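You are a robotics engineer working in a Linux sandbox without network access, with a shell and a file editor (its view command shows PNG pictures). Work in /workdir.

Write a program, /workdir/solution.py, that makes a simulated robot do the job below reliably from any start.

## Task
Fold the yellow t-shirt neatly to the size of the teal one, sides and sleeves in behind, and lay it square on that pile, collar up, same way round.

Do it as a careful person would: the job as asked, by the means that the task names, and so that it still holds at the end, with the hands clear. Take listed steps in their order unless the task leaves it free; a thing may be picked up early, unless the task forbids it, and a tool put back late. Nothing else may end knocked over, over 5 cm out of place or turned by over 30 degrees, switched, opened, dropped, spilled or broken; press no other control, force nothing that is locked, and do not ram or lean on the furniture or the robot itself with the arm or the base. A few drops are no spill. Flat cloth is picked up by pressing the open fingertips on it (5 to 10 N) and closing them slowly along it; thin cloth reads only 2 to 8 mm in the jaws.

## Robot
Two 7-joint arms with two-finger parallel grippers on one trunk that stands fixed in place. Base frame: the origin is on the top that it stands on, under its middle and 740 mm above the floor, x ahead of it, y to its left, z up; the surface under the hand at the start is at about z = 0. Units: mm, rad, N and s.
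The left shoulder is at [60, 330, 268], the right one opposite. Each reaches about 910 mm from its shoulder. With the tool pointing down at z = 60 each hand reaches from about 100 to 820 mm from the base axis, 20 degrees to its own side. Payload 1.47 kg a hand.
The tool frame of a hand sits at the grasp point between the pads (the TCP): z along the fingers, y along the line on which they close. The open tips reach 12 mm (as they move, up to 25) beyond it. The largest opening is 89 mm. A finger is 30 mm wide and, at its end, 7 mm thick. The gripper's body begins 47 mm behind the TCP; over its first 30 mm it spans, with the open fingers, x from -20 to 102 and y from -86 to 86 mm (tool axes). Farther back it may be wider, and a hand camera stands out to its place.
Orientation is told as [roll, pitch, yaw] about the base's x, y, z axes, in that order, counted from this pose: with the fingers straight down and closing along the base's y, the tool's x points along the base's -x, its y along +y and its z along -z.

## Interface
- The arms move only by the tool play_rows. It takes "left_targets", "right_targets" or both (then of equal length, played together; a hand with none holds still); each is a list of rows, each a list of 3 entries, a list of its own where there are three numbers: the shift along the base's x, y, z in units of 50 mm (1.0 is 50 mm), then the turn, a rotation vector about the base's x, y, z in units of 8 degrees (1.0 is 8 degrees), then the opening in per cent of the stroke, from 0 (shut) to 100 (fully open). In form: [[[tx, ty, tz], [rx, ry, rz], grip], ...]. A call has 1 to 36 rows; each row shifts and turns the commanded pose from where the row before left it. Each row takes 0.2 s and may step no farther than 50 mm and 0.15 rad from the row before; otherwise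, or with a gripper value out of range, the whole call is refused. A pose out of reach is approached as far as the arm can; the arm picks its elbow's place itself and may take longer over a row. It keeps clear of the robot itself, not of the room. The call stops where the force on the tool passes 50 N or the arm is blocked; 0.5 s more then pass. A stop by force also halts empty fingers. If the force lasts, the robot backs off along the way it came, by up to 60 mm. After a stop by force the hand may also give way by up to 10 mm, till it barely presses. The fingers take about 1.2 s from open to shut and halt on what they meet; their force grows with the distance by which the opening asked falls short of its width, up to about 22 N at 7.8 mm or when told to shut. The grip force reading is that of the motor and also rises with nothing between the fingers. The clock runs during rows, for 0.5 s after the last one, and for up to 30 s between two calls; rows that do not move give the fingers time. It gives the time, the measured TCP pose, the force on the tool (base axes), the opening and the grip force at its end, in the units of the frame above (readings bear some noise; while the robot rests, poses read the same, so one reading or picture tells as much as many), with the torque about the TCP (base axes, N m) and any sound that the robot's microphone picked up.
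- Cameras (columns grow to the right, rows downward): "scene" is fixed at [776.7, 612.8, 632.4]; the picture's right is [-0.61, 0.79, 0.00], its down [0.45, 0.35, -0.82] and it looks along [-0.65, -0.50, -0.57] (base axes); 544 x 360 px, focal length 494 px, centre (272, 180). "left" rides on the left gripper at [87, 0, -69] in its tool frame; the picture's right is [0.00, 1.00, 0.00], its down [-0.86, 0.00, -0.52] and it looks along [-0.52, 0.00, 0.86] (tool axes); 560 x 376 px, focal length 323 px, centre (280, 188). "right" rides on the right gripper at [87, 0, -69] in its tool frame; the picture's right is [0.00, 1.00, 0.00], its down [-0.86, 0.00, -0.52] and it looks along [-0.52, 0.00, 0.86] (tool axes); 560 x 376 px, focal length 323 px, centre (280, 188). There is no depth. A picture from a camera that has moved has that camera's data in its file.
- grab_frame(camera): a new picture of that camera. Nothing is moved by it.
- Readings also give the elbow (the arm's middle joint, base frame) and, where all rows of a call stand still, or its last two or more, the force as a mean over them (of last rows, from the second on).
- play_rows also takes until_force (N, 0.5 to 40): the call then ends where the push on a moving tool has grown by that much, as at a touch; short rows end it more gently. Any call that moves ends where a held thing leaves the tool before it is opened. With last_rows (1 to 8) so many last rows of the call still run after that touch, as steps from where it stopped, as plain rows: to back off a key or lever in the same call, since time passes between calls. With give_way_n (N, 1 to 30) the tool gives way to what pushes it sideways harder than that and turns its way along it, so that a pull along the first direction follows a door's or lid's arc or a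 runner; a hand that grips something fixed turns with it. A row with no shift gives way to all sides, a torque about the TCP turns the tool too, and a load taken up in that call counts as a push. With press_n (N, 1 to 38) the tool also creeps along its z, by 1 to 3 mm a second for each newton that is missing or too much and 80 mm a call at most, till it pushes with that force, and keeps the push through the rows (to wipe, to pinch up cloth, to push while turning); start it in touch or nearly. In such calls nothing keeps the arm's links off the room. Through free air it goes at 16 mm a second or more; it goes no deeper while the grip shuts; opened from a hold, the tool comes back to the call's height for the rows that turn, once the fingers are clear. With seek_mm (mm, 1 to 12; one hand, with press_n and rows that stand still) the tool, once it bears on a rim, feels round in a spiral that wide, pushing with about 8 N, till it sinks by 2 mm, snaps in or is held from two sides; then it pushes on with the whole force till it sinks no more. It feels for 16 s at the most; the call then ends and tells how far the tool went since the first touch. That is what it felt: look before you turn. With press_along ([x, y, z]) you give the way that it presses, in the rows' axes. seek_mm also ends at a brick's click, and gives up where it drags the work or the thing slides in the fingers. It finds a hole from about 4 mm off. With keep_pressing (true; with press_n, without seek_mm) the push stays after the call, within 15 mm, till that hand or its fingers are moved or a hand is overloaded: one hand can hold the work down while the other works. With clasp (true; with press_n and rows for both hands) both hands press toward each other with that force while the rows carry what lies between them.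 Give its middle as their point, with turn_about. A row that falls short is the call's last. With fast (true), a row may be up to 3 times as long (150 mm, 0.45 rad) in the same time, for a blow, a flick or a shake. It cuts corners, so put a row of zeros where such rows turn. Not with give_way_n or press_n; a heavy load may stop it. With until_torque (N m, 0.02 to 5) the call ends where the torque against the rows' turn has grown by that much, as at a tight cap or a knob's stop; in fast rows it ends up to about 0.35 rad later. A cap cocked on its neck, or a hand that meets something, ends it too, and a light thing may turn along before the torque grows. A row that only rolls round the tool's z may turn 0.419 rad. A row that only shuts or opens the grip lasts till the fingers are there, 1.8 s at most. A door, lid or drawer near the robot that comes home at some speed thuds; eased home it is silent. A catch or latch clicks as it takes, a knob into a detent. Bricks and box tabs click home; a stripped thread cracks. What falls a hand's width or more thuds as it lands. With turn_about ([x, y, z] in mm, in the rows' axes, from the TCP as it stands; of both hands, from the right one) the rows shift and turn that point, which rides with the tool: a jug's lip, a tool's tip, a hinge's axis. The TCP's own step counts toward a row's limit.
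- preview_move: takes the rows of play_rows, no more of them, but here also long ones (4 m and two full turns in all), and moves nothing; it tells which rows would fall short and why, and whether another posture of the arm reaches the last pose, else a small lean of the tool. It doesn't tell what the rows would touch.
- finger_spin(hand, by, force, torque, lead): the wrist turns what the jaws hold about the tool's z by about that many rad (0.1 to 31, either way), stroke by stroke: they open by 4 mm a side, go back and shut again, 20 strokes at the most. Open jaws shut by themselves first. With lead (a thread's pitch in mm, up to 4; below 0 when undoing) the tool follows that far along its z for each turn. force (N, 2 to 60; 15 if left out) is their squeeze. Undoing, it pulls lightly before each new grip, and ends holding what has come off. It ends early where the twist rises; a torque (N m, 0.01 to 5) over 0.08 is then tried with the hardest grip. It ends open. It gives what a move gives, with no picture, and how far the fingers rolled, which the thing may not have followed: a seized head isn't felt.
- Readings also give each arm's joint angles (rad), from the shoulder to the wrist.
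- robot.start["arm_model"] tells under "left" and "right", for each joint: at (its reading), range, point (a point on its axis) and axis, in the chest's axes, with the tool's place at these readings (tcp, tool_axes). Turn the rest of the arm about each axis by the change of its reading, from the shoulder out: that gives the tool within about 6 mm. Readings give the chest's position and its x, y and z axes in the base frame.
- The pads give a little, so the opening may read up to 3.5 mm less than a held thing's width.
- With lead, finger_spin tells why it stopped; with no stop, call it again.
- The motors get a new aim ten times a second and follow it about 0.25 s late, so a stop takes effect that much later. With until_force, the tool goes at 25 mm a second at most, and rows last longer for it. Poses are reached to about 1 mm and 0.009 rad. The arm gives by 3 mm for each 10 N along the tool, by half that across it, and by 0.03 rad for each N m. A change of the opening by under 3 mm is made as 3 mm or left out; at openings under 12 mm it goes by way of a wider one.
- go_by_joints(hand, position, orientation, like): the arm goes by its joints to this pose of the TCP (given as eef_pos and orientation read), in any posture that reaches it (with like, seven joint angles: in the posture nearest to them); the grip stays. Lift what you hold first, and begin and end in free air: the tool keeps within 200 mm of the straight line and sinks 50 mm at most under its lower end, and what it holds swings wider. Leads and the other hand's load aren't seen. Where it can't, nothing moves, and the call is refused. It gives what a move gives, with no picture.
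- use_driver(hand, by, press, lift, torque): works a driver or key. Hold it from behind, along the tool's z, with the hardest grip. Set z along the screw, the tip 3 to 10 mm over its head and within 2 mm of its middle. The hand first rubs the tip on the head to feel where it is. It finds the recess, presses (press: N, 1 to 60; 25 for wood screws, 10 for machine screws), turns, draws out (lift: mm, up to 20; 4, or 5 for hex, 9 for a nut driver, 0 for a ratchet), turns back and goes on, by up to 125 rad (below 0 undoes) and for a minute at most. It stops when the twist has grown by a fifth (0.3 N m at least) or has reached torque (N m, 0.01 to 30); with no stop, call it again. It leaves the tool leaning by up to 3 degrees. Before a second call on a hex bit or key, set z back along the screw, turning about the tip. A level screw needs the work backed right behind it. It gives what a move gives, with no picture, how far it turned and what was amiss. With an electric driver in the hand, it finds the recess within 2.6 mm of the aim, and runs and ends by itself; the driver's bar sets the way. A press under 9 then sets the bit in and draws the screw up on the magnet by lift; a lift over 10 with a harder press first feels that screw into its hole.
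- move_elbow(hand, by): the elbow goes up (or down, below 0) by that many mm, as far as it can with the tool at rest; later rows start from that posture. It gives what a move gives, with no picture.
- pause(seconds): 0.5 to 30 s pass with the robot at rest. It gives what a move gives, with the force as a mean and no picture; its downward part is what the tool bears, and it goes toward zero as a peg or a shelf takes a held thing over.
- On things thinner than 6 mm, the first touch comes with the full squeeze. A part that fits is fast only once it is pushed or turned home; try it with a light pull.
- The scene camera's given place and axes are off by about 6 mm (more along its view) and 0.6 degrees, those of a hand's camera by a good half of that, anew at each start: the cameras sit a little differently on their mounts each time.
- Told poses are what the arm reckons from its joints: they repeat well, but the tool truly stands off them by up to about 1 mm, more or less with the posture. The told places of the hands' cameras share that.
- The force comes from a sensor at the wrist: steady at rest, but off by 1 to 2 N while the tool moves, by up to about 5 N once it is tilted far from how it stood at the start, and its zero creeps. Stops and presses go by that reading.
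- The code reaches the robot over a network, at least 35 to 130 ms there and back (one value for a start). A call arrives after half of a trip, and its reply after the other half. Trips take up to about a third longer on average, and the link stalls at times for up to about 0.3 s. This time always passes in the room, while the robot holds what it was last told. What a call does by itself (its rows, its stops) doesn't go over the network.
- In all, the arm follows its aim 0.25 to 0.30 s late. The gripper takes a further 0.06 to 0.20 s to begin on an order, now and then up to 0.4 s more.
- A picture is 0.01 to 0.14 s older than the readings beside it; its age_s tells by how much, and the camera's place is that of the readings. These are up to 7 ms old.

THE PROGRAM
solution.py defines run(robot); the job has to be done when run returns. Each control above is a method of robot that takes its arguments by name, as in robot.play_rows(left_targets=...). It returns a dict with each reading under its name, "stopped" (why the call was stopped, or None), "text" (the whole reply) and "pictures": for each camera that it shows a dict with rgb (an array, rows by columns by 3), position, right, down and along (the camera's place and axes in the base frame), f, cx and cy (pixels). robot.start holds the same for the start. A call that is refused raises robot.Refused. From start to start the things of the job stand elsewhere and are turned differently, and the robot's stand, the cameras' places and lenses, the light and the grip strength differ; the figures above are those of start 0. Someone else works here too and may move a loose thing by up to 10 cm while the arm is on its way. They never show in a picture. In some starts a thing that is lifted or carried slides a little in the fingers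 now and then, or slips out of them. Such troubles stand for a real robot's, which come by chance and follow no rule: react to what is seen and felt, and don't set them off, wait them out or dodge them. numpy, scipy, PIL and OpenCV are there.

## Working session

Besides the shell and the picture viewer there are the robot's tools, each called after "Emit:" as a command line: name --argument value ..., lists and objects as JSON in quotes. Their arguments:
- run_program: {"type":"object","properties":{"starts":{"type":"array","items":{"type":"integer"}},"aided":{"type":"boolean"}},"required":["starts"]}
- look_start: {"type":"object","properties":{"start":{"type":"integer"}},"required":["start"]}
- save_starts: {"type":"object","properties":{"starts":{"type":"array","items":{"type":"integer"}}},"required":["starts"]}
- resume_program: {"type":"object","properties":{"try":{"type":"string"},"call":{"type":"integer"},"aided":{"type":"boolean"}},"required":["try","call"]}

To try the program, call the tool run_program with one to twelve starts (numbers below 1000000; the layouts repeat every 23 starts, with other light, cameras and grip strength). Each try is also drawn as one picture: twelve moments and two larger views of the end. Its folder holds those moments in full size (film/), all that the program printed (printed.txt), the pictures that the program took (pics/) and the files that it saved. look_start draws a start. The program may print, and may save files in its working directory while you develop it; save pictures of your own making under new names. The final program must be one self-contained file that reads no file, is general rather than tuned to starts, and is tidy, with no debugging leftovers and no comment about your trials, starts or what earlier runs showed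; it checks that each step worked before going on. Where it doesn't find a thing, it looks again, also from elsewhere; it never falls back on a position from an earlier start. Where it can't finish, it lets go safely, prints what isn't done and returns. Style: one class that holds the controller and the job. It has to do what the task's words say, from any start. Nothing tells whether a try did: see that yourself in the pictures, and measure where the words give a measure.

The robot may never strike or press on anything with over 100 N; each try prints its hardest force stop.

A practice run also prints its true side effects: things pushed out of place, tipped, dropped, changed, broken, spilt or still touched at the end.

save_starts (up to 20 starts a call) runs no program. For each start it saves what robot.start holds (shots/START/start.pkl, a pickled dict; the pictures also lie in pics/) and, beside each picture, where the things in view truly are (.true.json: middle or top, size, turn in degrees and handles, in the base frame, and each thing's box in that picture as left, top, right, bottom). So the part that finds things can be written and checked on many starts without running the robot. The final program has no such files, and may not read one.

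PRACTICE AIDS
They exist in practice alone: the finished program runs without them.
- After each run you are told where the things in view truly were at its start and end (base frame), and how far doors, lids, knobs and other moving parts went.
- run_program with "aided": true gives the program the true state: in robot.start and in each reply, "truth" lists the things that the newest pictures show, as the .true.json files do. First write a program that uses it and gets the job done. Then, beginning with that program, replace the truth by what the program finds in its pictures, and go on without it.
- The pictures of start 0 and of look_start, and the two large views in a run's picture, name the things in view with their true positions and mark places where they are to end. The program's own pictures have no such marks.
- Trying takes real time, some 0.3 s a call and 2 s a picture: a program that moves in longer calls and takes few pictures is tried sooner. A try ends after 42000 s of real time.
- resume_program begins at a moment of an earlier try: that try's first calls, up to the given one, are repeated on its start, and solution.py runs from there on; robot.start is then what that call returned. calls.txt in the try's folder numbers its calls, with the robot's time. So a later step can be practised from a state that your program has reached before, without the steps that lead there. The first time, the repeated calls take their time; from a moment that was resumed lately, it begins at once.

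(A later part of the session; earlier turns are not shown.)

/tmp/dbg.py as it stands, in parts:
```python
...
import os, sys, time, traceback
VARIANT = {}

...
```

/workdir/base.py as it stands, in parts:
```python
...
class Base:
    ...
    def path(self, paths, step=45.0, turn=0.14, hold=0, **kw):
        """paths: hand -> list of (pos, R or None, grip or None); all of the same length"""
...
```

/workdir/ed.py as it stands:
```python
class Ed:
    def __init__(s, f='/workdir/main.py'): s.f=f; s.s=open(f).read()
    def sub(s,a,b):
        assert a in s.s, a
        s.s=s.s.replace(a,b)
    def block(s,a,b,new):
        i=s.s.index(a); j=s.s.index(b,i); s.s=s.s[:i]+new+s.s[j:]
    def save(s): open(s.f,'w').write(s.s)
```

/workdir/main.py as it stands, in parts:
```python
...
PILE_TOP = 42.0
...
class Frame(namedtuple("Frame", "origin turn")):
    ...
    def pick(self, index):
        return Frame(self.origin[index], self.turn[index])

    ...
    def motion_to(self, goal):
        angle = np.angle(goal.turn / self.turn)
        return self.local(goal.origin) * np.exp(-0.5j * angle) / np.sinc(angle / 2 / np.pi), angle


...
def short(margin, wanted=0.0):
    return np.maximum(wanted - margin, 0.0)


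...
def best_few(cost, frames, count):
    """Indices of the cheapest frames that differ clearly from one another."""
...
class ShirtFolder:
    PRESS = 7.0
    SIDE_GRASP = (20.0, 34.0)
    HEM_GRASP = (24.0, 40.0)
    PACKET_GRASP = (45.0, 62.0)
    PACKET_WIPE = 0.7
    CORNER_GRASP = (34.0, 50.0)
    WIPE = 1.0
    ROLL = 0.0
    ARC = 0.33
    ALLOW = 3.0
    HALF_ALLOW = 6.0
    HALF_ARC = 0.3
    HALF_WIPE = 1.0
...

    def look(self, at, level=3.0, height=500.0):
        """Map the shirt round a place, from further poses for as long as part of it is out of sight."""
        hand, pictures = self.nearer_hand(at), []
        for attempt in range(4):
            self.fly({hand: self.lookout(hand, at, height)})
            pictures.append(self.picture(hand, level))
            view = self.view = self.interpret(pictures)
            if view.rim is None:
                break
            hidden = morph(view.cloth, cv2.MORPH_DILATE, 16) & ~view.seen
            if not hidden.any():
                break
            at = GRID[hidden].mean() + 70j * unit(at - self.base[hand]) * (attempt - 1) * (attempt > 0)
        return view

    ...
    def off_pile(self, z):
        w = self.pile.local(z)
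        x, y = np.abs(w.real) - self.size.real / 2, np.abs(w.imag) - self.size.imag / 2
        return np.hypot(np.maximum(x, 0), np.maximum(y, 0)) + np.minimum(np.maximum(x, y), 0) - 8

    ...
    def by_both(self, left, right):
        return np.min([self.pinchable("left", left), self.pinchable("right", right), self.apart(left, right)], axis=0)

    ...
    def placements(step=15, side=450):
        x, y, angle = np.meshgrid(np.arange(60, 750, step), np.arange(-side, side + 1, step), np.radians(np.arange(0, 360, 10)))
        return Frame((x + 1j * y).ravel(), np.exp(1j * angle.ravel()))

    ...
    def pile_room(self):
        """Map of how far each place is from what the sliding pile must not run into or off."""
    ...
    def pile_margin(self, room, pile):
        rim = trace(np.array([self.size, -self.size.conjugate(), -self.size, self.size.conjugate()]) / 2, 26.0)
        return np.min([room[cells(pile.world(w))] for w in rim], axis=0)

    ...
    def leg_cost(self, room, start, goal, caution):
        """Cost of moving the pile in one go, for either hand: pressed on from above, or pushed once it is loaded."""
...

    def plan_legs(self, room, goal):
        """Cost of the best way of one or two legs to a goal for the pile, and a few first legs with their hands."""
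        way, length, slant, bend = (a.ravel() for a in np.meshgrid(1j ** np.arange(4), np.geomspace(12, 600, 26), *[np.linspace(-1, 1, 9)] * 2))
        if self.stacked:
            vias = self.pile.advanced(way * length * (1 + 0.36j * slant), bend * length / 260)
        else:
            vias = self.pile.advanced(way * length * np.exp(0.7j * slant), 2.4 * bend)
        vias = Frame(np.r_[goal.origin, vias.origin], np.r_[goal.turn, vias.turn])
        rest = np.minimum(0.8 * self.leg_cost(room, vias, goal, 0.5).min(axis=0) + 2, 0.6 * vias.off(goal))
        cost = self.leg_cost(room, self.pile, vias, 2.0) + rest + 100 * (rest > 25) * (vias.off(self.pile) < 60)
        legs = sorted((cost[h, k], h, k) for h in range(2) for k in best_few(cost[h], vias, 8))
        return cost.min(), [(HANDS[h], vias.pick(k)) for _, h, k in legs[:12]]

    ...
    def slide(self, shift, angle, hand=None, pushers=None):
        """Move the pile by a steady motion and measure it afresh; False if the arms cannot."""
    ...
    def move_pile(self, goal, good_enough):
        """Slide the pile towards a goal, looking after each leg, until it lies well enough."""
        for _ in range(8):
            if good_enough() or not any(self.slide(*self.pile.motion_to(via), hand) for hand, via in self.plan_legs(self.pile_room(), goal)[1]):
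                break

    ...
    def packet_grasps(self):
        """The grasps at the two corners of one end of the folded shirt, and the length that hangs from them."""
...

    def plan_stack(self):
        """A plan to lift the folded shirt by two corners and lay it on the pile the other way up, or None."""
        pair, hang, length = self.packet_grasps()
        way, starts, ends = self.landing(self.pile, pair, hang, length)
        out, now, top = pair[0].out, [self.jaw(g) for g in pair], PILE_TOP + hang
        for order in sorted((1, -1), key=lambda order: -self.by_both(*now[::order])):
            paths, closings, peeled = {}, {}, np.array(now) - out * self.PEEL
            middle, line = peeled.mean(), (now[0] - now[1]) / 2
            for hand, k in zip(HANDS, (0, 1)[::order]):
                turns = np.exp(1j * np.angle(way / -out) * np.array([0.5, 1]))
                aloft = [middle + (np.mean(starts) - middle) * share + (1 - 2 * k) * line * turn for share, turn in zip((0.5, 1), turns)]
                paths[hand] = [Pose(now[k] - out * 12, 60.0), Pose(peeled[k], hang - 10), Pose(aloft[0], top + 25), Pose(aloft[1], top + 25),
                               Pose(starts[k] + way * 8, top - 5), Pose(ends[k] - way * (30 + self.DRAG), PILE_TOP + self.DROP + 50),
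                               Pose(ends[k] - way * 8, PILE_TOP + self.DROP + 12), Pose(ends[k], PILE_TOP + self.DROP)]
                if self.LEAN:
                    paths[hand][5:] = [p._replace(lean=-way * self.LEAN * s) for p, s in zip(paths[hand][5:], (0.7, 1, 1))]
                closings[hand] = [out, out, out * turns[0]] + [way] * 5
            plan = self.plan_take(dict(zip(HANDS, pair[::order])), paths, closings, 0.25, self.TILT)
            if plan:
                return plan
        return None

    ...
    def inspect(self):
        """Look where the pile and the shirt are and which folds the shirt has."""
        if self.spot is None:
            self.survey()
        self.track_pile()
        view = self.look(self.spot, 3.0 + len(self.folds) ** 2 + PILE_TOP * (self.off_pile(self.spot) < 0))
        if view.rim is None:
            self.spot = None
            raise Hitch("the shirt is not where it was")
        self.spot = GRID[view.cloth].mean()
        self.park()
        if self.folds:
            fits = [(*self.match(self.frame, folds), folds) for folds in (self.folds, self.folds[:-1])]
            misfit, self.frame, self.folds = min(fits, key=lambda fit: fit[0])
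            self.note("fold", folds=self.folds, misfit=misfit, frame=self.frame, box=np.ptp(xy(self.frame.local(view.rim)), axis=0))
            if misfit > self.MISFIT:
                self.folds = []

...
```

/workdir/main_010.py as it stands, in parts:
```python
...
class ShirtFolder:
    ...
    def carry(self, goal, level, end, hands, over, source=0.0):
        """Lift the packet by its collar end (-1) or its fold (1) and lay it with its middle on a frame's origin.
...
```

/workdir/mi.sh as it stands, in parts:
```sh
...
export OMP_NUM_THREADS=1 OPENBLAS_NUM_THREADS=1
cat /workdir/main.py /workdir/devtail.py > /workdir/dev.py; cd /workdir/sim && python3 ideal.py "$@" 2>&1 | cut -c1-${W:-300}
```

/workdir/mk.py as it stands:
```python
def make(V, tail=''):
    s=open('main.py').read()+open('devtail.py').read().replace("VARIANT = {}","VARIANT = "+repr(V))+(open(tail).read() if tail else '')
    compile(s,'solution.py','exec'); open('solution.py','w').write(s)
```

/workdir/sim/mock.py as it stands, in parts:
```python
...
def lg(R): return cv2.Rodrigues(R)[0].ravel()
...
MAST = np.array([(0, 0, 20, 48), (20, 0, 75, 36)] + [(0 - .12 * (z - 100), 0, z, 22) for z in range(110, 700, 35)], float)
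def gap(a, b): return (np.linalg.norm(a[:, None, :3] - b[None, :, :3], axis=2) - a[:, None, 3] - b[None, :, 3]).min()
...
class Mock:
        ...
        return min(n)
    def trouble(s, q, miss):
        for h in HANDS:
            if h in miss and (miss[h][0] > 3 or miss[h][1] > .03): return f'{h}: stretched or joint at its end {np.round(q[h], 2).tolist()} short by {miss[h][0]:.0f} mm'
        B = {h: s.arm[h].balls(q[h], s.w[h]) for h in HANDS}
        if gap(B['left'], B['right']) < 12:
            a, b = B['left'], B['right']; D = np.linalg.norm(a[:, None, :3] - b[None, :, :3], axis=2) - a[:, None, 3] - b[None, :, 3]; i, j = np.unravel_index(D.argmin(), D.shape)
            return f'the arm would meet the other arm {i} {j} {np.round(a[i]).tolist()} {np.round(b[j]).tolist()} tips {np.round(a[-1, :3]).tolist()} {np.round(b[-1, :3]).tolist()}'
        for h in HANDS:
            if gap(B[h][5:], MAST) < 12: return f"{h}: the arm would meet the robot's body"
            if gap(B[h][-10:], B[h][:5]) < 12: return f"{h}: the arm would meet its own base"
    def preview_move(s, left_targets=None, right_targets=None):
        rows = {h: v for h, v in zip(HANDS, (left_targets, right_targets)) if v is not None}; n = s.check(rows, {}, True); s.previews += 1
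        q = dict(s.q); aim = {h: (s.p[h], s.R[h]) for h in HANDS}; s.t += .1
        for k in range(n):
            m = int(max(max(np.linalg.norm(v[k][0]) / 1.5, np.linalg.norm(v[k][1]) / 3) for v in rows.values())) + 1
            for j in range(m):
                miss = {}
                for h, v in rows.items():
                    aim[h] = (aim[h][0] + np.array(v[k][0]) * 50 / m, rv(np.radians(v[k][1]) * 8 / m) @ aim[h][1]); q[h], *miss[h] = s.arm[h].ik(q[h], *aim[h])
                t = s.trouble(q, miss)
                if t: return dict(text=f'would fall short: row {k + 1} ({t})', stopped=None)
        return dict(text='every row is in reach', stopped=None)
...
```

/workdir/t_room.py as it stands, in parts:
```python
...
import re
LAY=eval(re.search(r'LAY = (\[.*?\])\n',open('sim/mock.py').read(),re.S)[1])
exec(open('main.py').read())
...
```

```bash
cd /workdir; python3 - <<'E'
from ed import Ed
e=Ed('main.py')
e.sub('''        for order in sorted((1, -1), key=lambda order: -self.by_both(*now[::order])):
            paths, closings, peeled''','''        order = max((1, -1), key=lambda order: self.by_both(*now[::order]))
        for lean in sorted({self.LEAN, self.LEAN * 0.6, 0.0}, reverse=True):
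            paths, closings, peeled''')
e.sub('''                if self.LEAN:
                    paths[hand][5:] = [p._replace(lean=-way * self.LEAN * s)''','''                if lean:
                    paths[hand][5:] = [p._replace(lean=-way * lean * s)''')
e.save()
e=Ed('sim/mock.py')
e.sub("    def trouble(s, q, miss):","    def trouble(s, q, miss, least=12):")
e.sub("if gap(B[h][5:], MAST) < 12:","if gap(B[h][5:], MAST) < least:")
e.sub("            t = s.trouble(q, miss)\n            if t: s.warn","            t = s.trouble(q, miss, -3)\n            if t: s.warn")
e.save()
e=Ed('devtail.py')
e.sub('''    def plan_legs(self, room, goal):''','''    def plan_stack(self):
        plan = super().plan_stack()
        self.log("  stackplan", plan and {h: [(complex(np.round(p.at)), round(float(p.height)), p.lean and round(abs(p.lean), 2)) for p in path] for h, path in plan.carry.items()},
                 "hang/length", np.round(self.packet_grasps()[1:]), "truth", self.robot.truth)
        return plan

    def plan_legs(self, room, goal):''')
e.save()
E
sed -i 's/^VARIANT = {}$/VARIANT = {}/' devtail.py
cat > /tmp/var.py <<'E'

VARIANT = {s: ({'LEAN': .5, 'REFOLDS': 0} if s % 3 == 0 else {'END': -1, 'PACKET_GRASP': (55., 70.), 'HALF_ALLOW': 11., 'DRAG': 5., 'REFOLDS': 0} if s % 3 == 1 else {'REFOLDS': 0}) for s in range(1000)}
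E
cat main.py devtail.py /tmp/var.py > /tmp/dbg.py; cd sim; export OMP_NUM_THREADS=1 OPENBLAS_NUM_THREADS=1; timeout 575 python3 ideal.py "[299,300,301,303,305,308,312,313,316,319,321,302,304,307,309,310,311,314]" "src='/tmp/dbg.py',miss=.08" | cut -c1-400
```

```text
299 L0 OK   t=379 act=0 prev=60 wall=17 {'off': [7, 1], 'edges': [-0.0, 10.0, -8.0, -0.0], 'neck': [-4, 4], 'top': 58, 'red': 1800, 'fill': 0.89, 'ops': 'dLLLffxfS'} | The yellow shirt lies folded on the pile. | []
300 L1 OK   t=607 act=0 prev=101 wall=28 {'off': [6, 0], 'edges': [2.0, 12.0, -7.0, 2.0], 'neck': [7, 5], 'top': 58, 'red': 1798, 'fill': 0.88, 'ops': 'ddLLxdLLLLfffS'} | The yellow shirt lies folded on the pile. | ['bump', '572 left: stretched or joint at its end [0.71, 1.38, 0.15, 0.21, 0.05, 1.75, 2.33] short by 13 mm [ 510. -158.   88.] [ 510. -300.   88.]', '574 left: stretched or joint at it
303 L4 FAIL t=447 act=0 prev=71 wall=20 {'off': [0, -2], 'edges': [-26.0, -1.0, -23.0, -10.0], 'neck': [-17, -10], 'top': 58, 'red': 1800, 'fill': 0.87, 'ops': 'ddLLLfffS'} | Not done: the yellow shirt is on the pile, but not neatly. | []
301 L2 OK   t=998 act=0 prev=168 wall=44 {'off': [11, 0], 'edges': [-7.0, 10.0, 11.0, 17.0], 'neck': [3, 21], 'top': 58, 'red': 1802, 'fill': 0.9, 'ops': 'dLLLfffddLLLxfffxS'} | The yellow shirt lies folded on the pile. | []
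305 L6 OK   t=427 act=0 prev=60 wall=19 {'off': [7, 0], 'edges': [-5.0, 2.0, -1.0, 5.0], 'neck': [-1, 11], 'top': 58, 'red': 1797, 'fill': 0.91, 'ops': 'ddLLLLfffS'} | The yellow shirt lies folded on the pile. | []
308 L9 OK   t=500 act=0 prev=80 wall=29 {'off': [2, 1], 'edges': [2.0, 9.0, -14.0, 0.0], 'neck': [-2, -3], 'top': 58, 'red': 1799, 'fill': 0.91, 'ops': 'dLxdLLLfffS'} | The yellow shirt lies folded on the pile. | []
312 L13 FAIL t=441 act=0 prev=70 wall=24 {'off': [5, 0], 'edges': [-11.0, -5.0, -5.0, 3.0], 'neck': [-27, 7], 'top': 58, 'red': 1800, 'fill': 0.9, 'ops': 'dLLLfxffS'} | The yellow shirt lies folded on the pile. | []
313 L14 OK   t=387 act=0 prev=65 wall=20 {'off': [10, 1], 'edges': [-10.0, 14.0, -2.0, 10.0], 'neck': [8, 8], 'top': 58, 'red': 1793, 'fill': 0.9, 'ops': 'dLLLxffxfS'} | The yellow shirt lies folded on the pile. | []
319 L20 OK   t=489 act=0 prev=75 wall=23 {'off': [7, 0], 'edges': [-14.0, 2.0, -12.0, 7.0], 'neck': [-16, 1], 'top': 58, 'red': 1799, 'fill': 0.89, 'ops': 'dLxdLLLfffS'} | The yellow shirt lies folded on the pile. | []
316 L17 FAIL t=1041 act=0 prev=168 wall=54 {'off': [10, 0], 'edges': [-266.0, -167.0, 114.0, 168.0], 'neck': [-130, 346], 'top': 19, 'red': 0, 'fill': 0.18, 'ops': 'ddLxdLxdLLLLxfxffddLLLfxff'} | Not done: the yellow shirt does not lie folded on the pile. | []
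302 L3 OK   t=489 act=0 prev=76 wall=22 {'off': [5, 0], 'edges': [-15.0, 9.0, -4.0, 5.0], 'neck': [-12, 9], 'top': 58, 'red': 1801, 'fill': 0.88, 'ops': 'dxdLLLfffS'} | The yellow shirt lies folded on the pile. | []
304 L5 OK   t=403 act=0 prev=63 wall=23 {'off': [4, 1], 'edges': [-5.0, 7.0, 1.0, 13.0], 'neck': [5, 11], 'top': 58, 'red': 1795, 'fill': 0.92, 'ops': 'dLLLfxffS'} | The yellow shirt lies folded on the pile. | []
321 L22 OK   t=2060 act=0 prev=410 wall=87 {'off': [3, 1], 'edges': [-3.0, 3.0, -17.0, -7.0], 'neck': [1, -7], 'top': 58, 'red': 1808, 'fill': 0.92, 'ops': 'dxdxdLLLLLLLfffS'} | The yellow shirt lies folded on the pile. | ['bump', '2033 right: stretched or joint at its end [0.75, 1.27, 0.16, 0.28, 0.07, 1.79, 2.39] short by 7 mm [501. 315. 106.] [501. 171. 106.]']
307 L8 OK   t=507 act=0 prev=80 wall=32 {'off': [4, 2], 'edges': [-5.0, 14.0, 3.0, 13.0], 'neck': [6, 13], 'top': 58, 'red': 1807, 'fill': 0.91, 'ops': 'ddLLLffxfxS'} | The yellow shirt lies folded on the pile. | []
310 L11 OK   t=407 act=0 prev=65 wall=25 {'off': [10, 0], 'edges': [-11.0, 14.0, -11.0, -3.0], 'neck': [-9, 2], 'top': 58, 'red': 1799, 'fill': 0.87, 'ops': 'dLLLLfffxS'} | The yellow shirt lies folded on the pile. | []
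309 L10 OK   t=553 act=0 prev=90 wall=27 {'off': [7, 1], 'edges': [-1.0, 8.0, -8.0, -1.0], 'neck': [3, 3], 'top': 58, 'red': 1798, 'fill': 0.91, 'ops': 'ddLLLLxfffS'} | The yellow shirt lies folded on the pile. | []
314 L15 OK   t=374 act=0 prev=58 wall=21 {'off': [6, 1], 'edges': [-12.0, 6.0, -7.0, 1.0], 'neck': [-5, 4], 'top': 58, 'red': 1799, 'fill': 0.89, 'ops': 'dLLLfxffS'} | The yellow shirt lies folded on the pile. | []
311 L12 OK   t=650 act=0 prev=111 wall=30 {'off': [13, -1], 'edges': [-1.0, 2.0, -11.0, -1.0], 'neck': [0, -1], 'top': 58, 'red': 1793, 'fill': 0.91, 'ops': 'ddLLLLxxffxfS'} | The yellow shirt lies folded on the pile. | []
```

```bash
cd /tmp/mock; for s in 316 301 321; do echo == $s; grep -v "^  #\|^  pile\|  truth\|took\|legs\|plan span" start$s/log.txt | cut -c1-170 | tail -32; done; grep -h "preview stack" start316/log.txt start301/log.txt | cut -c1-260 | head -8; grep -c drag_pile start321/log.txt; grep "legs" start321/log.txt | sed -n 1,30p
```

```text
== 316
NOTE 14 spread score=1572.0 hems=[1.0, 1.0] sleeves=[1.0, 1.0] front=0.0 misfit=3.2 ends=[(529.4+287.1j), (670.55+42.79j)] at (225-35j) 30
NOTE 15 spread score=1572.0 hems=[1.0, 1.0] sleeves=[1.0, 1.0] front=0.0 misfit=3.2 ends=[(514.4+257.2j), (655.6+12.8j)] at (225-79j) 30
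NOTE 16 hitch the fingers caught no cloth 
NOTE 17 fold folds=[] misfit=3.16 box=[491.25, 436.35] at (225-79j) 30
NOTE 18 spread score=1580.0 hems=[1.0, 1.0] sleeves=[1.0, 1.0] front=0.0 misfit=3.16 ends=[] at (225-79j) 30
NOTE 19 fold folds=[1.0] misfit=5.7 box=[349.14, 438.15] at (228-84j) 31
NOTE 20 hitch the fingers caught no cloth 
NOTE 21 fold folds=[1.0] misfit=5.85 box=[347.84, 435.66] at (228-84j) 31
NOTE 22 fold folds=[1.0, -1.0] misfit=8.5 box=[192.59, 439.36] at (230-87j) 32
NOTE 23 fold folds=[1.0, -1.0, 0.0] misfit=6.63 box=[195.94, 235.72] at (232-95j) 31
  stackplan None hang/length [172. 235.] truth None
  stackplan None hang/length [172. 235.] truth None
NOTE 24 hitch the pile cannot be reached 
NOTE 25 fold folds=[1.0, -1.0, 0.0] misfit=5.88 box=[196.8, 236.35] at (232-95j) 31
  stackplan None hang/length [170. 235.] truth None
  stackplan None hang/length [170. 235.] truth None
NOTE 26 hitch the pile cannot be reached 
NOTE 27 fold folds=[1.0, -1.0, 0.0] misfit=6.21 box=[197.19, 234.82] at (232-95j) 31
  stackplan None hang/length [169. 234.] truth None
  stackplan None hang/length [169. 234.] truth None
NOTE 28 hitch the pile cannot be reached 
NOTE 29 fold folds=[1.0, -1.0, 0.0] misfit=6.21 box=[196.64, 234.74] at (232-95j) 31
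NOTE 30 spread score=-1068.0 hems=[0.0, 0.0] sleeves=[0.0, 0.0] front=0.0 misfit=inf ends=[] at (547-302j) 121
NOTE 31 drawn score=414.84 ends=[(505.4+289.79j), (356.46-97.38j)]
NOTE 32 drawn score=488.93 ends=[(312.24-250.55j), (358.96+236.15j)]
NOTE 33 spread score=800.0 hems=[0.0, 1.0] sleeves=[1.0, 1.0] front=1.0 misfit=142.19 ends=[(677.6+181.9j), (372.3-181.9j)] at (269+52j) -2
NOTE 34 spread score=984.0 hems=[1.0, 1.0] sleeves=[1.0, 1.0] front=0.0 misfit=83.82 ends=[(684.9+172.7j), (395.1-172.7j)] at (627-74j) 137
NOTE 35 spread score=1468.0 hems=[1.0, 1.0] sleeves=[1.0, 0.0] front=0.0 misfit=2.57 ends=[(165+141.1j), (165-141.1j)] at (583-1j) 179
NOTE 36 fold folds=[1.0] misfit=6.68 box=[338.4, 440.5] at (583-7j) 178
NOTE 37 hitch the fingers caught no cloth 
NOTE 38 fold folds=[1.0] misfit=6.56 box=[333.73, 438.26] at (581-17j) 179
NOTE 39 fold folds=[1.0, -1.0] misfit=7.67 box=[199.59, 436.7] at (580-20j) 179
== 301
  push True ['left', 'right'] [417.-13.j 417.-13.j] [81. 56.]
  push False ['left', 'right'] [417.-8.j 417.-8.j] [ 60. -72.]
  push False ['left', 'right'] [417.-8.j 417.-8.j] [ 60. -58.]
  push False ['left', 'right'] [417.-8.j 417.-8.j] [ 60. -44.]
  push False ['left', 'right'] [417.-8.j 417.-8.j] [ 60. -30.]
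  push False ['left', 'right'] [417.-8.j 417.-8.j] [ 60. -15.]
  push False ['left', 'right'] [417.-8.j 417.-8.j] [60. -1.]
  push False ['left', 'right'] [417.-8.j 417.-8.j] [60. 13.]
  push False ['left', 'right'] [417.-8.j 417.-8.j] [60. 28.]
  push False ['left', 'right'] [417.-8.j 417.-8.j] [60. 42.]
  push False ['left', 'right'] [417.-8.j 417.-8.j] [ 60. -72.]
  push False ['left', 'right'] [417.-8.j 417.-8.j] [ 60. -58.]
  push False ['left', 'right'] [417.-8.j 417.-8.j] [ 60. -44.]
  push False ['left', 'right'] [417.-8.j 417.-8.j] [ 60. -30.]
  push False ['left', 'right'] [417.-8.j 417.-8.j] [ 60. -15.]
  push False ['left', 'right'] [417.-8.j 417.-8.j] [60. -1.]
  push False ['left', 'right'] [417.-8.j 417.-8.j] [60. 13.]
  push False ['left', 'right'] [417.-8.j 417.-8.j] [60. 28.]
  push False ['left', 'right'] [417.-8.j 417.-8.j] [60. 42.]
  push False ['left', 'right'] [417.-8.j 417.-8.j] [ 60. -72.]
  push False ['left', 'right'] [417.-8.j 417.-8.j] [ 60. -58.]
  push False ['left', 'right'] [417.-8.j 417.-8.j] [ 60. -44.]
  push False ['left', 'right'] [417.-8.j 417.-8.j] [ 60. -30.]
  push False ['left', 'right'] [417.-8.j 417.-8.j] [ 60. -15.]
  push False ['left', 'right'] [417.-8.j 417.-8.j] [60. -1.]
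  push False ['left', 'right'] [417.-8.j 417.-8.j] [60. 13.]
  push False ['left', 'right'] [417.-8.j 417.-8.j] [60. 28.]
  push False ['left', 'right'] [417.-8.j 417.-8.j] [60. 42.]
  push False ['left'] [417.  -8.j 645.+216.j] [ 60. -11.]
  push True ['right'] [417.  -8.j 635.-235.j] [60.  7.]
  push True ['right'] [632.-228.j 610. +56.j] [  7. -38.]
  push True ['left'] [611. +53.j 315.-183.j] [-38. -68.]
== 321
variant LEAN 0.5
variant REFOLDS 0
  edges [(0, 494.0), (90, 522.0)]
NOTE 1 spread score=-896.0 hems=[0.0, 0.0] sleeves=[0.0, 0.0] front=0.0 misfit=inf ends=[] at (470+189j) -70
NOTE 2 drawn score=487.03 ends=[(448.29-304.38j), (169.92+95.25j)]
NOTE 3 hitch the fingers caught no cloth 
NOTE 4 spread score=-756.0 hems=[0.0, 0.0] sleeves=[0.0, 0.0] front=0.0 misfit=inf ends=[] at (379-30j) -30
NOTE 5 drawn score=485.7 ends=[(374.03-554.66j), (333.35-70.67j)]
NOTE 6 hitch the fingers caught no cloth 
NOTE 7 spread score=-304.0 hems=[0.0, 0.0] sleeves=[0.0, 0.0] front=0.0 misfit=inf ends=[] at (754-295j) -164
NOTE 8 drawn score=486.28 ends=[(373.63-342.96j), (417.48+141.33j)]
NOTE 9 spread score=820.0 hems=[0.0, 1.0] sleeves=[1.0, 1.0] front=1.0 misfit=180.58 ends=[(150-78.8j), (150-551.1j)] at (383-184j) -142
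NOTE 10 spread score=956.0 hems=[1.0, 1.0] sleeves=[1.0, 1.0] front=0.0 misfit=98.75 ends=[(135.7-106.8j), (-15.8-523.2j)] at (-59-267j) -20
NOTE 11 spread score=920.0 hems=[1.0, 1.0] sleeves=[1.0, 0.0] front=1.0 misfit=3.66 ends=[(192.8-124.5j), (437.2-265.5j)] at (513+174j) -118
NOTE 12 spread score=936.0 hems=[1.0, 1.0] sleeves=[1.0, 0.0] front=0.0 misfit=2.15 ends=[(191.8-92.4j), (288.3-357.6j)] at (634-85j) -161
NOTE 13 spread score=1208.0 hems=[1.0, 1.0] sleeves=[0.0, 1.0] front=0.0 misfit=2.3 ends=[(220.6+122.1j), (79.4-122.2j)] at (515-211j) 151
NOTE 14 spread score=1180.0 hems=[1.0, 1.0] sleeves=[0.0, 1.0] front=0.0 misfit=2.52 ends=[(183.3+147.5j), (86.8-117.6j)] at (534-140j) 158
NOTE 15 spread score=1156.0 hems=[1.0, 1.0] sleeves=[1.0, 1.0] front=0.0 misfit=3.61 ends=[(150+141.1j), (150-141.1j)] at (559+19j) -178
NOTE 16 fold folds=[1.0] misfit=4.28 box=[344.66, 387.89] at (558+19j) -178
NOTE 17 hitch the fingers caught no cloth 
NOTE 18 fold folds=[1.0] misfit=3.69 box=[340.24, 378.37] at (566+12j) -178
NOTE 19 fold folds=[1.0, -1.0] misfit=4.35 box=[189.87, 380.51] at (566+13j) -178
NOTE 20 fold folds=[1.0, -1.0, 0.0] misfit=3.17 box=[192.12, 183.97] at (554+17j) -178
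  stackplan {'left': [((371+83j), 60, None), ((469+87j), 182, None), ((359+201j), 259, None), ((249+315j), 259, None), ((257+315j), 229, None), ((411+315j), 114, np.float
NOTE 21 hitch blocked: right: stretched or joint at its end [0.75, 1.27, 0.16, 0.28, 0.07, 1.79, 2.39] short by 7 mm 
NOTE 22 pile low=[-2.01, -15.69] high=[0.01, -10.0] printed=(-1.56+45.02j) size=(192+235.69j) turn=-0.0 fill=0.95 at (379+243j) 0
  push True ['left'] [379.+243.j 272.+268.j] [90. 90.]
485
  legs (272+268j)/90 -> (280-580j)/90 cost 88 via left (344+346j)/124 0.1s
  legs (272+268j)/90 -> (200-580j)/90 cost 92 via left (303+312j)/159 0.1s
  legs (272+268j)/90 -> (360-580j)/90 cost 88 via left (381+331j)/90 0.1s
  legs (272+268j)/90 -> (120-580j)/90 cost 88 via left (358+259j)/159 0.1s
  legs (272+268j)/90 -> (360-580j)/90 cost 88 via left (381+331j)/90 0.1s
  legs (380+329j)/90 -> (360-580j)/90 cost 91 via left (406+185j)/90 0.1s
  legs (404+189j)/90 -> (360-580j)/90 cost 91 via left (378+333j)/90 0.1s
  legs (380+329j)/90 -> (360-580j)/90 cost 91 via left (406+185j)/90 0.1s
  legs (404+189j)/90 -> (360-580j)/90 cost 91 via left (378+333j)/90 0.1s
  legs (380+329j)/90 -> (360-580j)/90 cost 91 via left (406+185j)/90 0.1s
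  legs (404+189j)/90 -> (360-580j)/90 cost 91 via left (378+333j)/90 0.1s
  legs (380+329j)/90 -> (360-580j)/90 cost 91 via left (406+185j)/90 0.1s
  legs (404+189j)/90 -> (280-580j)/90 cost 124 via left (369+272j)/56 0.1s
  legs (404+189j)/90 -> (200-580j)/90 cost 131 via left (377+263j)/90 0.1s
  legs (404+189j)/90 -> (360-580j)/90 cost 123 via left (306+295j)/56 0.1s
  legs (404+189j)/90 -> (120-580j)/90 cost 134 via left (312+203j)/-167 0.1s
  legs (404+189j)/90 -> (360-580j)/90 cost 123 via left (306+295j)/56 0.1s
  legs (306+290j)/58 -> (360-580j)/90 cost 116 via left (365+240j)/23 0.1s
  legs (363+241j)/25 -> (360-580j)/90 cost 124 via left (334+281j)/128 0.1s
  legs (334+286j)/123 -> (360-580j)/90 cost 118 via left (319+352j)/123 0.1s
  legs (319+349j)/123 -> (360-580j)/90 cost 119 via left (345+287j)/123 0.1s
  legs (345+289j)/123 -> (360-580j)/90 cost 118 via left (319+351j)/123 0.1s
  legs (319+349j)/123 -> (360-580j)/90 cost 119 via left (345+287j)/123 0.1s
  legs (345+289j)/123 -> (360-580j)/90 cost 118 via left (319+351j)/123 0.1s
  legs (319+349j)/123 -> (280-580j)/90 cost 118 via left (320+226j)/157 0.1s
  legs (319+349j)/123 -> (200-580j)/90 cost 117 via left (300+338j)/157 0.1s
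  legs (319+349j)/123 -> (360-580j)/90 cost 116 via left (350+277j)/123 0.1s
  legs (319+349j)/123 -> (120-580j)/90 cost 112 via left (332+249j)/-168 0.1s
  legs (319+349j)/123 -> (120-580j)/90 cost 112 via left (332+249j)/-168 0.1s
  legs (330+256j)/-172 -> (120-580j)/90 cost 110 via left (340+190j)/-172 0.1s
```

```bash
cd /workdir; python3 - <<'E'
from ed import Ed
e=Ed('main.py')
e.block('''    def move_pile(self, goal, good_enough):''','''    def spinning_cost''','''    def move_pile(self, goal, good_enough):
        """Slide the pile towards a goal, looking after each leg, until it lies well enough or gets no nearer."""
        costs = [np.inf] * 2
        while len(costs) < 10 and not good_enough():
            cost, legs = self.plan_legs(self.pile_room(), goal)
            if cost > costs[-2] - 3 and not self.stacked or not any(self.slide(*self.pile.motion_to(via), hand) for hand, via in legs):
                break
            costs.append(cost)

    def place_pile(self, cost_of, spare):
        """Slide the pile to where it is of most use, unless it lies nearly as well as that."""
        if cost_of(self.pile) <= spare:
            return
        room, places, anchor = self.pile_room(), self.placements(20, 800), self.pile if self.stacked else self.home
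        places = places.pick(self.pile_margin(room, places) > 14)
        cost = cost_of(places) + 0.03 * np.abs(places.origin - anchor.origin) + 14 * np.abs(np.angle(places.turn / anchor.turn))
        cost += 0.5 * short(self.pile_margin(room, places), 30)
        if cost_of(self.pile) <= cost_of(places.pick(cost.argmin())) + spare:
            return
        goals = best_few(cost, places, 4) + best_few(cost + self.leg_cost(room, self.pile, places, 2.0).min(axis=0), places, 2)
        effort, k = min((cost[k] + self.plan_legs(room, places.pick(k))[0], k) for k in goals)
        if effort < cost_of(self.pile) + 25:
            self.move_pile(places.pick(k), lambda: cost_of(self.pile) < cost_of(places.pick(k)) + spare)

''')
e.save()
E
cat > /tmp/var.py <<'E'

VARIANT = {s: {'REFOLDS': 0} for s in range(1000)}
E
cat main.py devtail.py /tmp/var.py > /tmp/dbg.py; cd sim; export OMP_NUM_THREADS=1 OPENBLAS_NUM_THREADS=1; timeout 575 python3 ideal.py "[321,300,301,303,305,308,312,313,316,319,22,45]" "src='/tmp/dbg.py',miss=.08" | cut -c1-300; grep -c drag_pile /tmp/mock/start{321,22,45,300}/log.txt
```

```text
300 L1 OK   t=600 act=0 prev=96 wall=28 {'off': [6, 0], 'edges': [2.0, 12.0, -7.0, 2.0], 'neck': [7, 5], 'top': 58, 'red': 1798, 'fill': 0.88, 'ops': 'ddLLxdLLLLfffS'} | The yellow shirt lies folded on the pile. | ['bump']
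321 L22 OK   t=483 act=0 prev=81 wall=30 {'off': [2, 0], 'edges': [-8.0, 7.0, -4.0, 1.0], 'neck': [-1, 7], 'top': 58, 'red': 1799, 'fill': 0.9, 'ops': 'dLLLxLfffS'} | The yellow shirt lies folded on the pile. | []
301 L2 OK   t=469 act=0 prev=72 wall=24 {'off': [11, 1], 'edges': [-3.0, 6.0, -6.0, -3.0], 'neck': [6, 5], 'top': 58, 'red': 1798, 'fill': 0.92, 'ops': 'dLLLfffS'} | The yellow shirt lies folded on the pile. | []
303 L4 FAIL t=446 act=0 prev=70 wall=24 {'off': [1, -2], 'edges': [-26.0, -1.0, -23.0, -10.0], 'neck': [-17, -10], 'top': 58, 'red': 1801, 'fill': 0.87, 'ops': 'ddLLLfffS'} | Not done: the yellow shirt is on the pile, but not neatly. | []
305 L6 OK   t=427 act=0 prev=60 wall=22 {'off': [7, 0], 'edges': [-5.0, 2.0, -1.0, 5.0], 'neck': [-1, 11], 'top': 58, 'red': 1797, 'fill': 0.91, 'ops': 'ddLLLLfffS'} | The yellow shirt lies folded on the pile. | []
308 L9 OK   t=500 act=0 prev=80 wall=28 {'off': [2, 1], 'edges': [2.0, 9.0, -14.0, 0.0], 'neck': [-2, -3], 'top': 58, 'red': 1799, 'fill': 0.91, 'ops': 'dLxdLLLfffS'} | The yellow shirt lies folded on the pile. | []
312 L13 FAIL t=439 act=0 prev=68 wall=21 {'off': [4, -1], 'edges': [-11.0, -5.0, -5.0, 3.0], 'neck': [-27, 7], 'top': 58, 'red': 1800, 'fill': 0.9, 'ops': 'dLLLfxffS'} | The yellow shirt lies folded on the pile. | []
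313 L14 OK   t=387 act=0 prev=65 wall=19 {'off': [10, 1], 'edges': [-9.0, 14.0, -7.0, 3.0], 'neck': [10, 4], 'top': 58, 'red': 1797, 'fill': 0.89, 'ops': 'dLLLxffxfS'} | The yellow shirt lies folded on the pile. | []
319 L20 OK   t=487 act=0 prev=75 wall=28 {'off': [8, 0], 'edges': [-18.0, -2.0, -16.0, -1.0], 'neck': [-20, -3], 'top': 58, 'red': 1799, 'fill': 0.89, 'ops': 'dLxdLLLfffS'} | The yellow shirt lies folded on the pile. | []
316 L17 OK   t=821 act=0 prev=133 wall=44 {'off': [5, -1], 'edges': [-13.0, 2.0, -3.0, 7.0], 'neck': [-8, 8], 'top': 58, 'red': 1801, 'fill': 0.88, 'ops': 'ddLxdLxdLLLLxfxffxS'} | The yellow shirt lies folded on the pile. | []
22 L22 OK   t=469 act=0 prev=84 wall=22 {'off': [6, 0], 'edges': [-6.0, 8.0, 8.0, 4.0], 'neck': [-3, 19], 'top': 58, 'red': 1798, 'fill': 0.92, 'ops': 'ddLLLfffxS'} | The yellow shirt lies folded on the pile. | ['bump']
45 L22 OK   t=718 act=0 prev=111 wall=33 {'off': [7, 0], 'edges': [-5.0, 15.0, 1.0, 3.0], 'neck': [-3, 15], 'top': 58, 'red': 1801, 'fill': 0.88, 'ops': 'ddLxdLLLLLLLfffxS'} | The yellow shirt lies folded on the pile. | ['bump']
/tmp/mock/start321/log.txt:30
/tmp/mock/start22/log.txt:21
/tmp/mock/start45/log.txt:20
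/tmp/mock/start300/log.txt:16
```

```bash
cd /workdir; python3 - <<'E'
from ed import Ed
e=Ed('main.py')
e.sub('''        view = self.look(self.spot, 3.0 + len(self.folds) ** 2 + PILE_TOP * (self.off_pile(self.spot) < 0))
''','''        level = 3.0 + len(self.folds) ** 2 + PILE_TOP * (self.off_pile(self.spot) < 0)
        view = self.look(self.spot, level, 330.0 if 0 in self.folds else 500.0)
''')
e.sub("    def look(self, at, level=3.0, height=500.0):","    def look(self, at, level=3.0, height=500.0):")
e.save()
import mk
A={'REFOLDS':0}
B={'REFOLDS':0,'LEAN':.5,'PACKET_WIPE':.5}
C={'REFOLDS':0,'END':-1,'PACKET_GRASP':(55.,70.),'HALF_ALLOW':11.,'DRAG':5.}
V={**{s:A for s in (299,301,306,312,321)},**{s:B for s in (300,303,308,316)},**{s:C for s in (313,310,318)}}
mk.make(V)
E
cp main.py main_015.py; cd sim; export OMP_NUM_THREADS=1 OPENBLAS_NUM_THREADS=1; timeout 575 python3 ideal.py "[313,310,318,303,299,308]" "src='/workdir/solution.py'" | cut -c1-300
```

```text
313 L14 OK   t=328 act=0 prev=51 wall=19 {'off': [10, 1], 'edges': [-6.0, 10.0, -5.0, 6.0], 'neck': [7, 5], 'top': 58, 'red': 1793, 'fill': 0.91, 'ops': 'dLLLfffS'} | The yellow shirt lies folded on the pile. | []
310 L11 OK   t=379 act=0 prev=60 wall=23 {'off': [10, 0], 'edges': [-10.0, 14.0, -4.0, 7.0], 'neck': [-9, 10], 'top': 58, 'red': 1797, 'fill': 0.86, 'ops': 'dLLLLfffS'} | The yellow shirt lies folded on the pile. | []
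318 L19 FAIL t=400 act=0 prev=63 wall=23 {'off': [9, 0], 'edges': [-16.0, 10.0, 2.0, 20.0], 'neck': [-13, 14], 'top': 58, 'red': 1797, 'fill': 0.87, 'ops': 'dLLLfffS'} | The yellow shirt lies folded on the pile. | []
303 L4 FAIL t=446 act=0 prev=71 wall=23 {'off': [2, -2], 'edges': [-27.0, -2.0, -22.0, -9.0], 'neck': [-17, -10], 'top': 58, 'red': 1799, 'fill': 0.87, 'ops': 'ddLLLfffS'} | Not done: the yellow shirt is on the pile, but not neatly. | []
299 L0 OK   t=351 act=0 prev=55 wall=17 {'off': [4, 1], 'edges': [0.0, 10.0, -10.0, -1.0], 'neck': [-3, 2], 'top': 58, 'red': 1799, 'fill': 0.89, 'ops': 'dLLLfffS'} | The yellow shirt lies folded on the pile. | []
308 L9 OK   t=379 act=0 prev=62 wall=19 {'off': [2, 1], 'edges': [-3.0, 6.0, -7.0, 2.0], 'neck': [-7, 4], 'top': 58, 'red': 1800, 'fill': 0.91, 'ops': 'dLLLfffS'} | The yellow shirt lies folded on the pile. | []
```

```bash
cd /tmp/mock; grep -v "^  #\|  truth\|plan span" start303/log.txt | cut -c1-420 | tail -28
```

```text
  push False ['left', 'right'] [419.-98.j 419.-98.j] [-80.   6.]
  push False ['left', 'right'] [419.-98.j 419.-98.j] [-80.  -8.]
  push False ['left', 'right'] [419.-98.j 419.-98.j] [-80. -23.]
  push False ['left', 'right'] [419.-98.j 419.-98.j] [-80. -37.]
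  push False ['left', 'right'] [419.-98.j 419.-98.j] [-80. -51.]
  push False ['left', 'right'] [419.-98.j 419.-98.j] [-80.   6.]
  push False ['left', 'right'] [419.-98.j 419.-98.j] [-80.  -8.]
  push False ['left', 'right'] [419.-98.j 419.-98.j] [-80. -23.]
  push False ['left', 'right'] [419.-98.j 419.-98.j] [-80. -37.]
  push False ['left', 'right'] [419.-98.j 419.-98.j] [-80. -51.]
  push False ['left', 'right'] [419.-98.j 419.-98.j] [-80.   6.]
  push False ['left', 'right'] [419.-98.j 419.-98.j] [-80.  -8.]
  push False ['left', 'right'] [419.-98.j 419.-98.j] [-80. -23.]
  push False ['left', 'right'] [419.-98.j 419.-98.j] [-80. -37.]
  push False ['left', 'right'] [419.-98.j 419.-98.j] [-80. -51.]
  push False ['left', 'right'] [419.-98.j 419.-98.j] [-80.   6.]
  push False ['left', 'right'] [419.-98.j 419.-98.j] [-80.  -8.]
  push False ['left', 'right'] [419.-98.j 419.-98.j] [-80. -23.]
  push False ['left', 'right'] [419.-98.j 419.-98.j] [-80. -37.]
  push False ['left', 'right'] [419.-98.j 419.-98.j] [-80. -51.]
  legs (419-98j)/-80 -> (769-196j)/1 cost 28 via right (571-80j)/-47 0.1s
  push False ['right'] [419.-98.j 571.-80.j] [-80. -47.]
  push False ['right'] [419.-98.j 604.-26.j] [-80. -58.]
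  push True ['right'] [419.-98.j 420.-15.j] [-80. -62.]
  pile (418-14j) yaw -62 size (188+229j) true None
  legs (418-14j)/-62 -> (769-196j)/1 cost 21 via right (769-196j)/1 0.1s
  push True ['right'] [418. -14.j 769.-196.j] [-62.   1.]
  pile (768-194j) yaw 0 size (188+229j) true None
```

```bash
cd /tmp/mock; grep -v "^  #\|  truth\|plan span\|push False" start303/log.txt | cut -c1-520 | tail -28 | head -22; grep "push.*#\|preview.*push" start303/log.txt | cut -c1-260 | head -8; python3 - <<'E'
import sys; sys.path.insert(0,'/workdir/sim')
import mock,numpy as np
m=mock.Mock(303,None,flat=(400,0,0,1)); 
for k,v in m.err.items(): print(k,np.round(mock.lg(v[0])*1000),np.round(v[1],1))
E
```

```text
  pile (740+320j) yaw -0 size (188+229j) true None
NOTE 9 fold folds=[1.0, -1.0, 0.0] misfit=13.43 box=[212.36, 236.42] at (243-85j) 31
  legs (740+320j)/-0 -> (400-260j)/-80 cost 28 via left (400-260j)/-80 0.1s
  legs (740+320j)/-0 -> (460-240j)/-70 cost 26 via left (460-240j)/-70 0.1s
  legs (740+320j)/-0 -> (520-200j)/-60 cost 24 via left (520-200j)/-60 0.1s
  legs (740+320j)/-0 -> (380+280j)/-100 cost 24 via left (380+280j)/-100 0.1s
  legs (740+320j)/-0 -> (400-260j)/-80 cost 28 via left (400-260j)/-80 0.1s
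  legs (740+320j)/-0 -> (460-240j)/-70 cost 26 via left (460-240j)/-70 0.1s
  legs (740+320j)/-0 -> (400-260j)/-80 cost 28 via left (400-260j)/-80 0.1s
  pile (421-247j) yaw -77 size (188+229j) true None
  stackplan {'left': [((357+74j), 60, None), ((273+24j), 184, None), ((402-56j), 261, None), ((532-139j), 261, None), ((524-141j), 231, None), ((373-176j), 114, np.float64(0.21)), ((337-185j), 76, np.float64(0.3)), ((329-187j), 64, np.float64(0.3))], 'right': [((439-62j), 60, None), ((355-113j), 184, None), ((462-204j), 261, None), ((569-294j), 261, None), ((561-296j), 231, None), ((409-331j), 114, np.float64(0.21)), ((373-340j), 76, np.float64(0.3)), ((365-342j), 64, np.float64(0.3))]} hang/length [194. 236.] trut
  took {'left': ((-5-0j), 410, 45), 'right': ((2+3j), 514, 45)}
NOTE 10 pile low=[4.98, -20.18] high=[24.34, -10.56] printed=(10.16+41.39j) size=(207.44+237.71j) turn=2.18 fill=0.89 at (421-247j) -167
  legs (421-247j)/-77 -> (420-100j)/-80 cost 11 via right (420-100j)/-80 0.1s
  legs (421-247j)/-77 -> (480-40j)/-80 cost 21 via left (438-275j)/-80 0.1s
  legs (421-247j)/-77 -> (400-20j)/-80 cost 13 via right (400-20j)/-80 0.1s
  legs (421-247j)/-77 -> (440-80j)/-60 cost 22 via left (441-279j)/-79 0.1s
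  legs (421-247j)/-77 -> (420-100j)/-80 cost 11 via right (420-100j)/-80 0.1s
  legs (421-247j)/-77 -> (420-20j)/-80 cost 13 via right (420-20j)/-80 0.1s
  legs (421-247j)/-77 -> (420-100j)/-80 cost 11 via right (420-100j)/-80 0.1s
  push True ['right'] [421.-247.j 420.-100.j] [-77. -80.]
  pile (419-98j) yaw -80 size (188+229j) true None
left [-4.  1. -3.] [ 4.1 -2.6 -2.5]
right [-4.  4. 10.] [-1.9 -7.8  1.6]
scene [-8. -0.  9.] [-1.4 -0.2 -0.2]
```

```bash
cd /workdir; grep -h "  pile " runs/010_start*/log.txt runs/014*/log.txt | cut -c1-150 | awk 'NR%4==1' | head -40
```

```text
  pile (190+637j) yaw 85 size (187+227j) edges [(0, np.float64(590.0)), (90, np.float64(818.0)), (-90, np.float64(822.0))]
  pile (190+636j) yaw 84 size (187+227j) edges [(0, np.float64(590.0)), (90, np.float64(818.0)), (-90, np.float64(822.0))]
  pile (190+636j) yaw 84 size (187+227j) edges [(0, np.float64(590.0)), (90, np.float64(818.0)), (-90, np.float64(822.0))]
  pile (190+636j) yaw 85 size (187+227j) edges [(0, np.float64(590.0)), (90, np.float64(818.0)), (-90, np.float64(822.0))]
  pile (764+393j) yaw 48 size (191+232j) edges [(-45, np.float64(538.0)), (45, np.float64(978.0)), (135, np.float64(286.0))]
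  pile (764+394j) yaw 50 size (190+233j) edges [(-45, np.float64(538.0)), (45, np.float64(978.0)), (135, np.float64(286.0))]
  pile (764+393j) yaw 48 size (191+232j) edges [(-45, np.float64(538.0)), (45, np.float64(978.0)), (135, np.float64(286.0))]
  pile (764+393j) yaw 48 size (190+232j) edges [(-45, np.float64(538.0)), (45, np.float64(978.0)), (135, np.float64(286.0))]
  pile (764+393j) yaw 48 size (190+232j) edges [(-45, np.float64(538.0)), (45, np.float64(978.0)), (135, np.float64(286.0))]
  pile (778+328j) yaw 28 size (184+229j) edges [(-45, np.float64(538.0)), (45, np.float64(962.0)), (135, np.float64(274.0))]
  pile (444+635j) yaw 73 size (186+222j) edges [(1, np.float64(690.0)), (91, np.float64(862.0)), (-89, np.float64(786.0))]
  pile (443+637j) yaw 73 size (182+222j) edges [(1, np.float64(690.0)), (91, np.float64(862.0)), (-89, np.float64(786.0))]
  pile (443+637j) yaw 73 size (182+223j) edges [(1, np.float64(690.0)), (91, np.float64(862.0)), (-89, np.float64(786.0))]
  pile (653+502j) yaw 51 size (187+227j) edges [(-45, np.float64(490.0)), (45, np.float64(966.0)), (135, np.float64(326.0))]
  pile (652+502j) yaw 51 size (187+228j) edges [(-45, np.float64(490.0)), (45, np.float64(966.0)), (135, np.float64(326.0))]
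  pile (652+503j) yaw 51 size (187+228j) edges [(-45, np.float64(490.0)), (45, np.float64(966.0)), (135, np.float64(326.0))]
  pile (672+233j) yaw 56 size (190+227j) edges [(-45, np.float64(538.0)), (45, np.float64(874.0)), (135, np.float64(282.0))]
  pile (673+234j) yaw 56 size (187+227j) edges [(-45, np.float64(538.0)), (45, np.float64(874.0)), (135, np.float64(282.0))]
  pile (673+234j) yaw 56 size (187+227j) edges [(-45, np.float64(538.0)), (45, np.float64(874.0)), (135, np.float64(282.0))]
  pile (672+234j) yaw 56 size (187+227j) edges [(-45, np.float64(538.0)), (45, np.float64(874.0)), (135, np.float64(282.0))]
  pile (512+231j) yaw 103 size (187+227j) edges [(0, np.float64(742.0)), (90, np.float64(474.0))]
  pile (512+231j) yaw 104 size (187+227j) edges [(0, np.float64(742.0)), (90, np.float64(474.0))]
  pile (354+224j) yaw 85 size (187+228j) edges [(-1, np.float64(734.0)), (89, np.float64(478.0))]
  pile (353+223j) yaw 85 size (187+228j) edges [(-1, np.float64(734.0)), (89, np.float64(478.0))]
  pile (353+223j) yaw 84 size (187+228j) edges [(-1, np.float64(734.0)), (89, np.float64(478.0))]
  pile (353+222j) yaw 84 size (187+228j) edges [(-1, np.float64(734.0)), (89, np.float64(478.0))]
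  pile (354+223j) yaw 84 size (187+227j) edges [(-1, np.float64(734.0)), (89, np.float64(478.0))]
  pile (395+279j) yaw 69 size (186+227j) edges [(0, np.float64(738.0)), (90, np.float64(470.0))]
  pile (395+279j) yaw 69 size (185+227j) edges [(0, np.float64(738.0)), (90, np.float64(470.0))]
  pile (464+260j) yaw 57 size (188+230j) edges [(-45, np.float64(542.0)), (45, np.float64(670.0))]
  pile (464+261j) yaw 57 size (189+229j) edges [(-45, np.float64(542.0)), (45, np.float64(670.0))]
  pile (464+261j) yaw 57 size (189+229j) edges [(-45, np.float64(542.0)), (45, np.float64(670.0))]
  pile (306-201j) yaw -63 size (187+226j) edges [(0, np.float64(730.0)), (-90, np.float64(418.0))]
  pile (306-201j) yaw -63 size (187+226j) edges [(0, np.float64(730.0)), (-90, np.float64(418.0))]
  pile (741-198j) yaw 1 size (185+223j) edges [(-90, np.float64(390.0)), (0, np.float64(918.0)), (90, np.float64(430.0))]
  pile (741-196j) yaw 2 size (184+223j) edges [(-90, np.float64(390.0)), (0, np.float64(918.0)), (90, np.float64(430.0))]
  pile (741-198j) yaw 1 size (185+223j) edges [(-90, np.float64(390.0)), (0, np.float64(918.0)), (90, np.float64(430.0))]
  pile (487+195j) yaw -52 size (189+229j) edges [(-45, 542.0), (45, 670.0)]
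  pile (419+130j) yaw 21 size (189+229j) edges [(-45, 542.0), (45, 670.0)]
  pile (541+229j) yaw 54 size (189+229j) edges [(-45, 542.0), (45, 670.0)]
```

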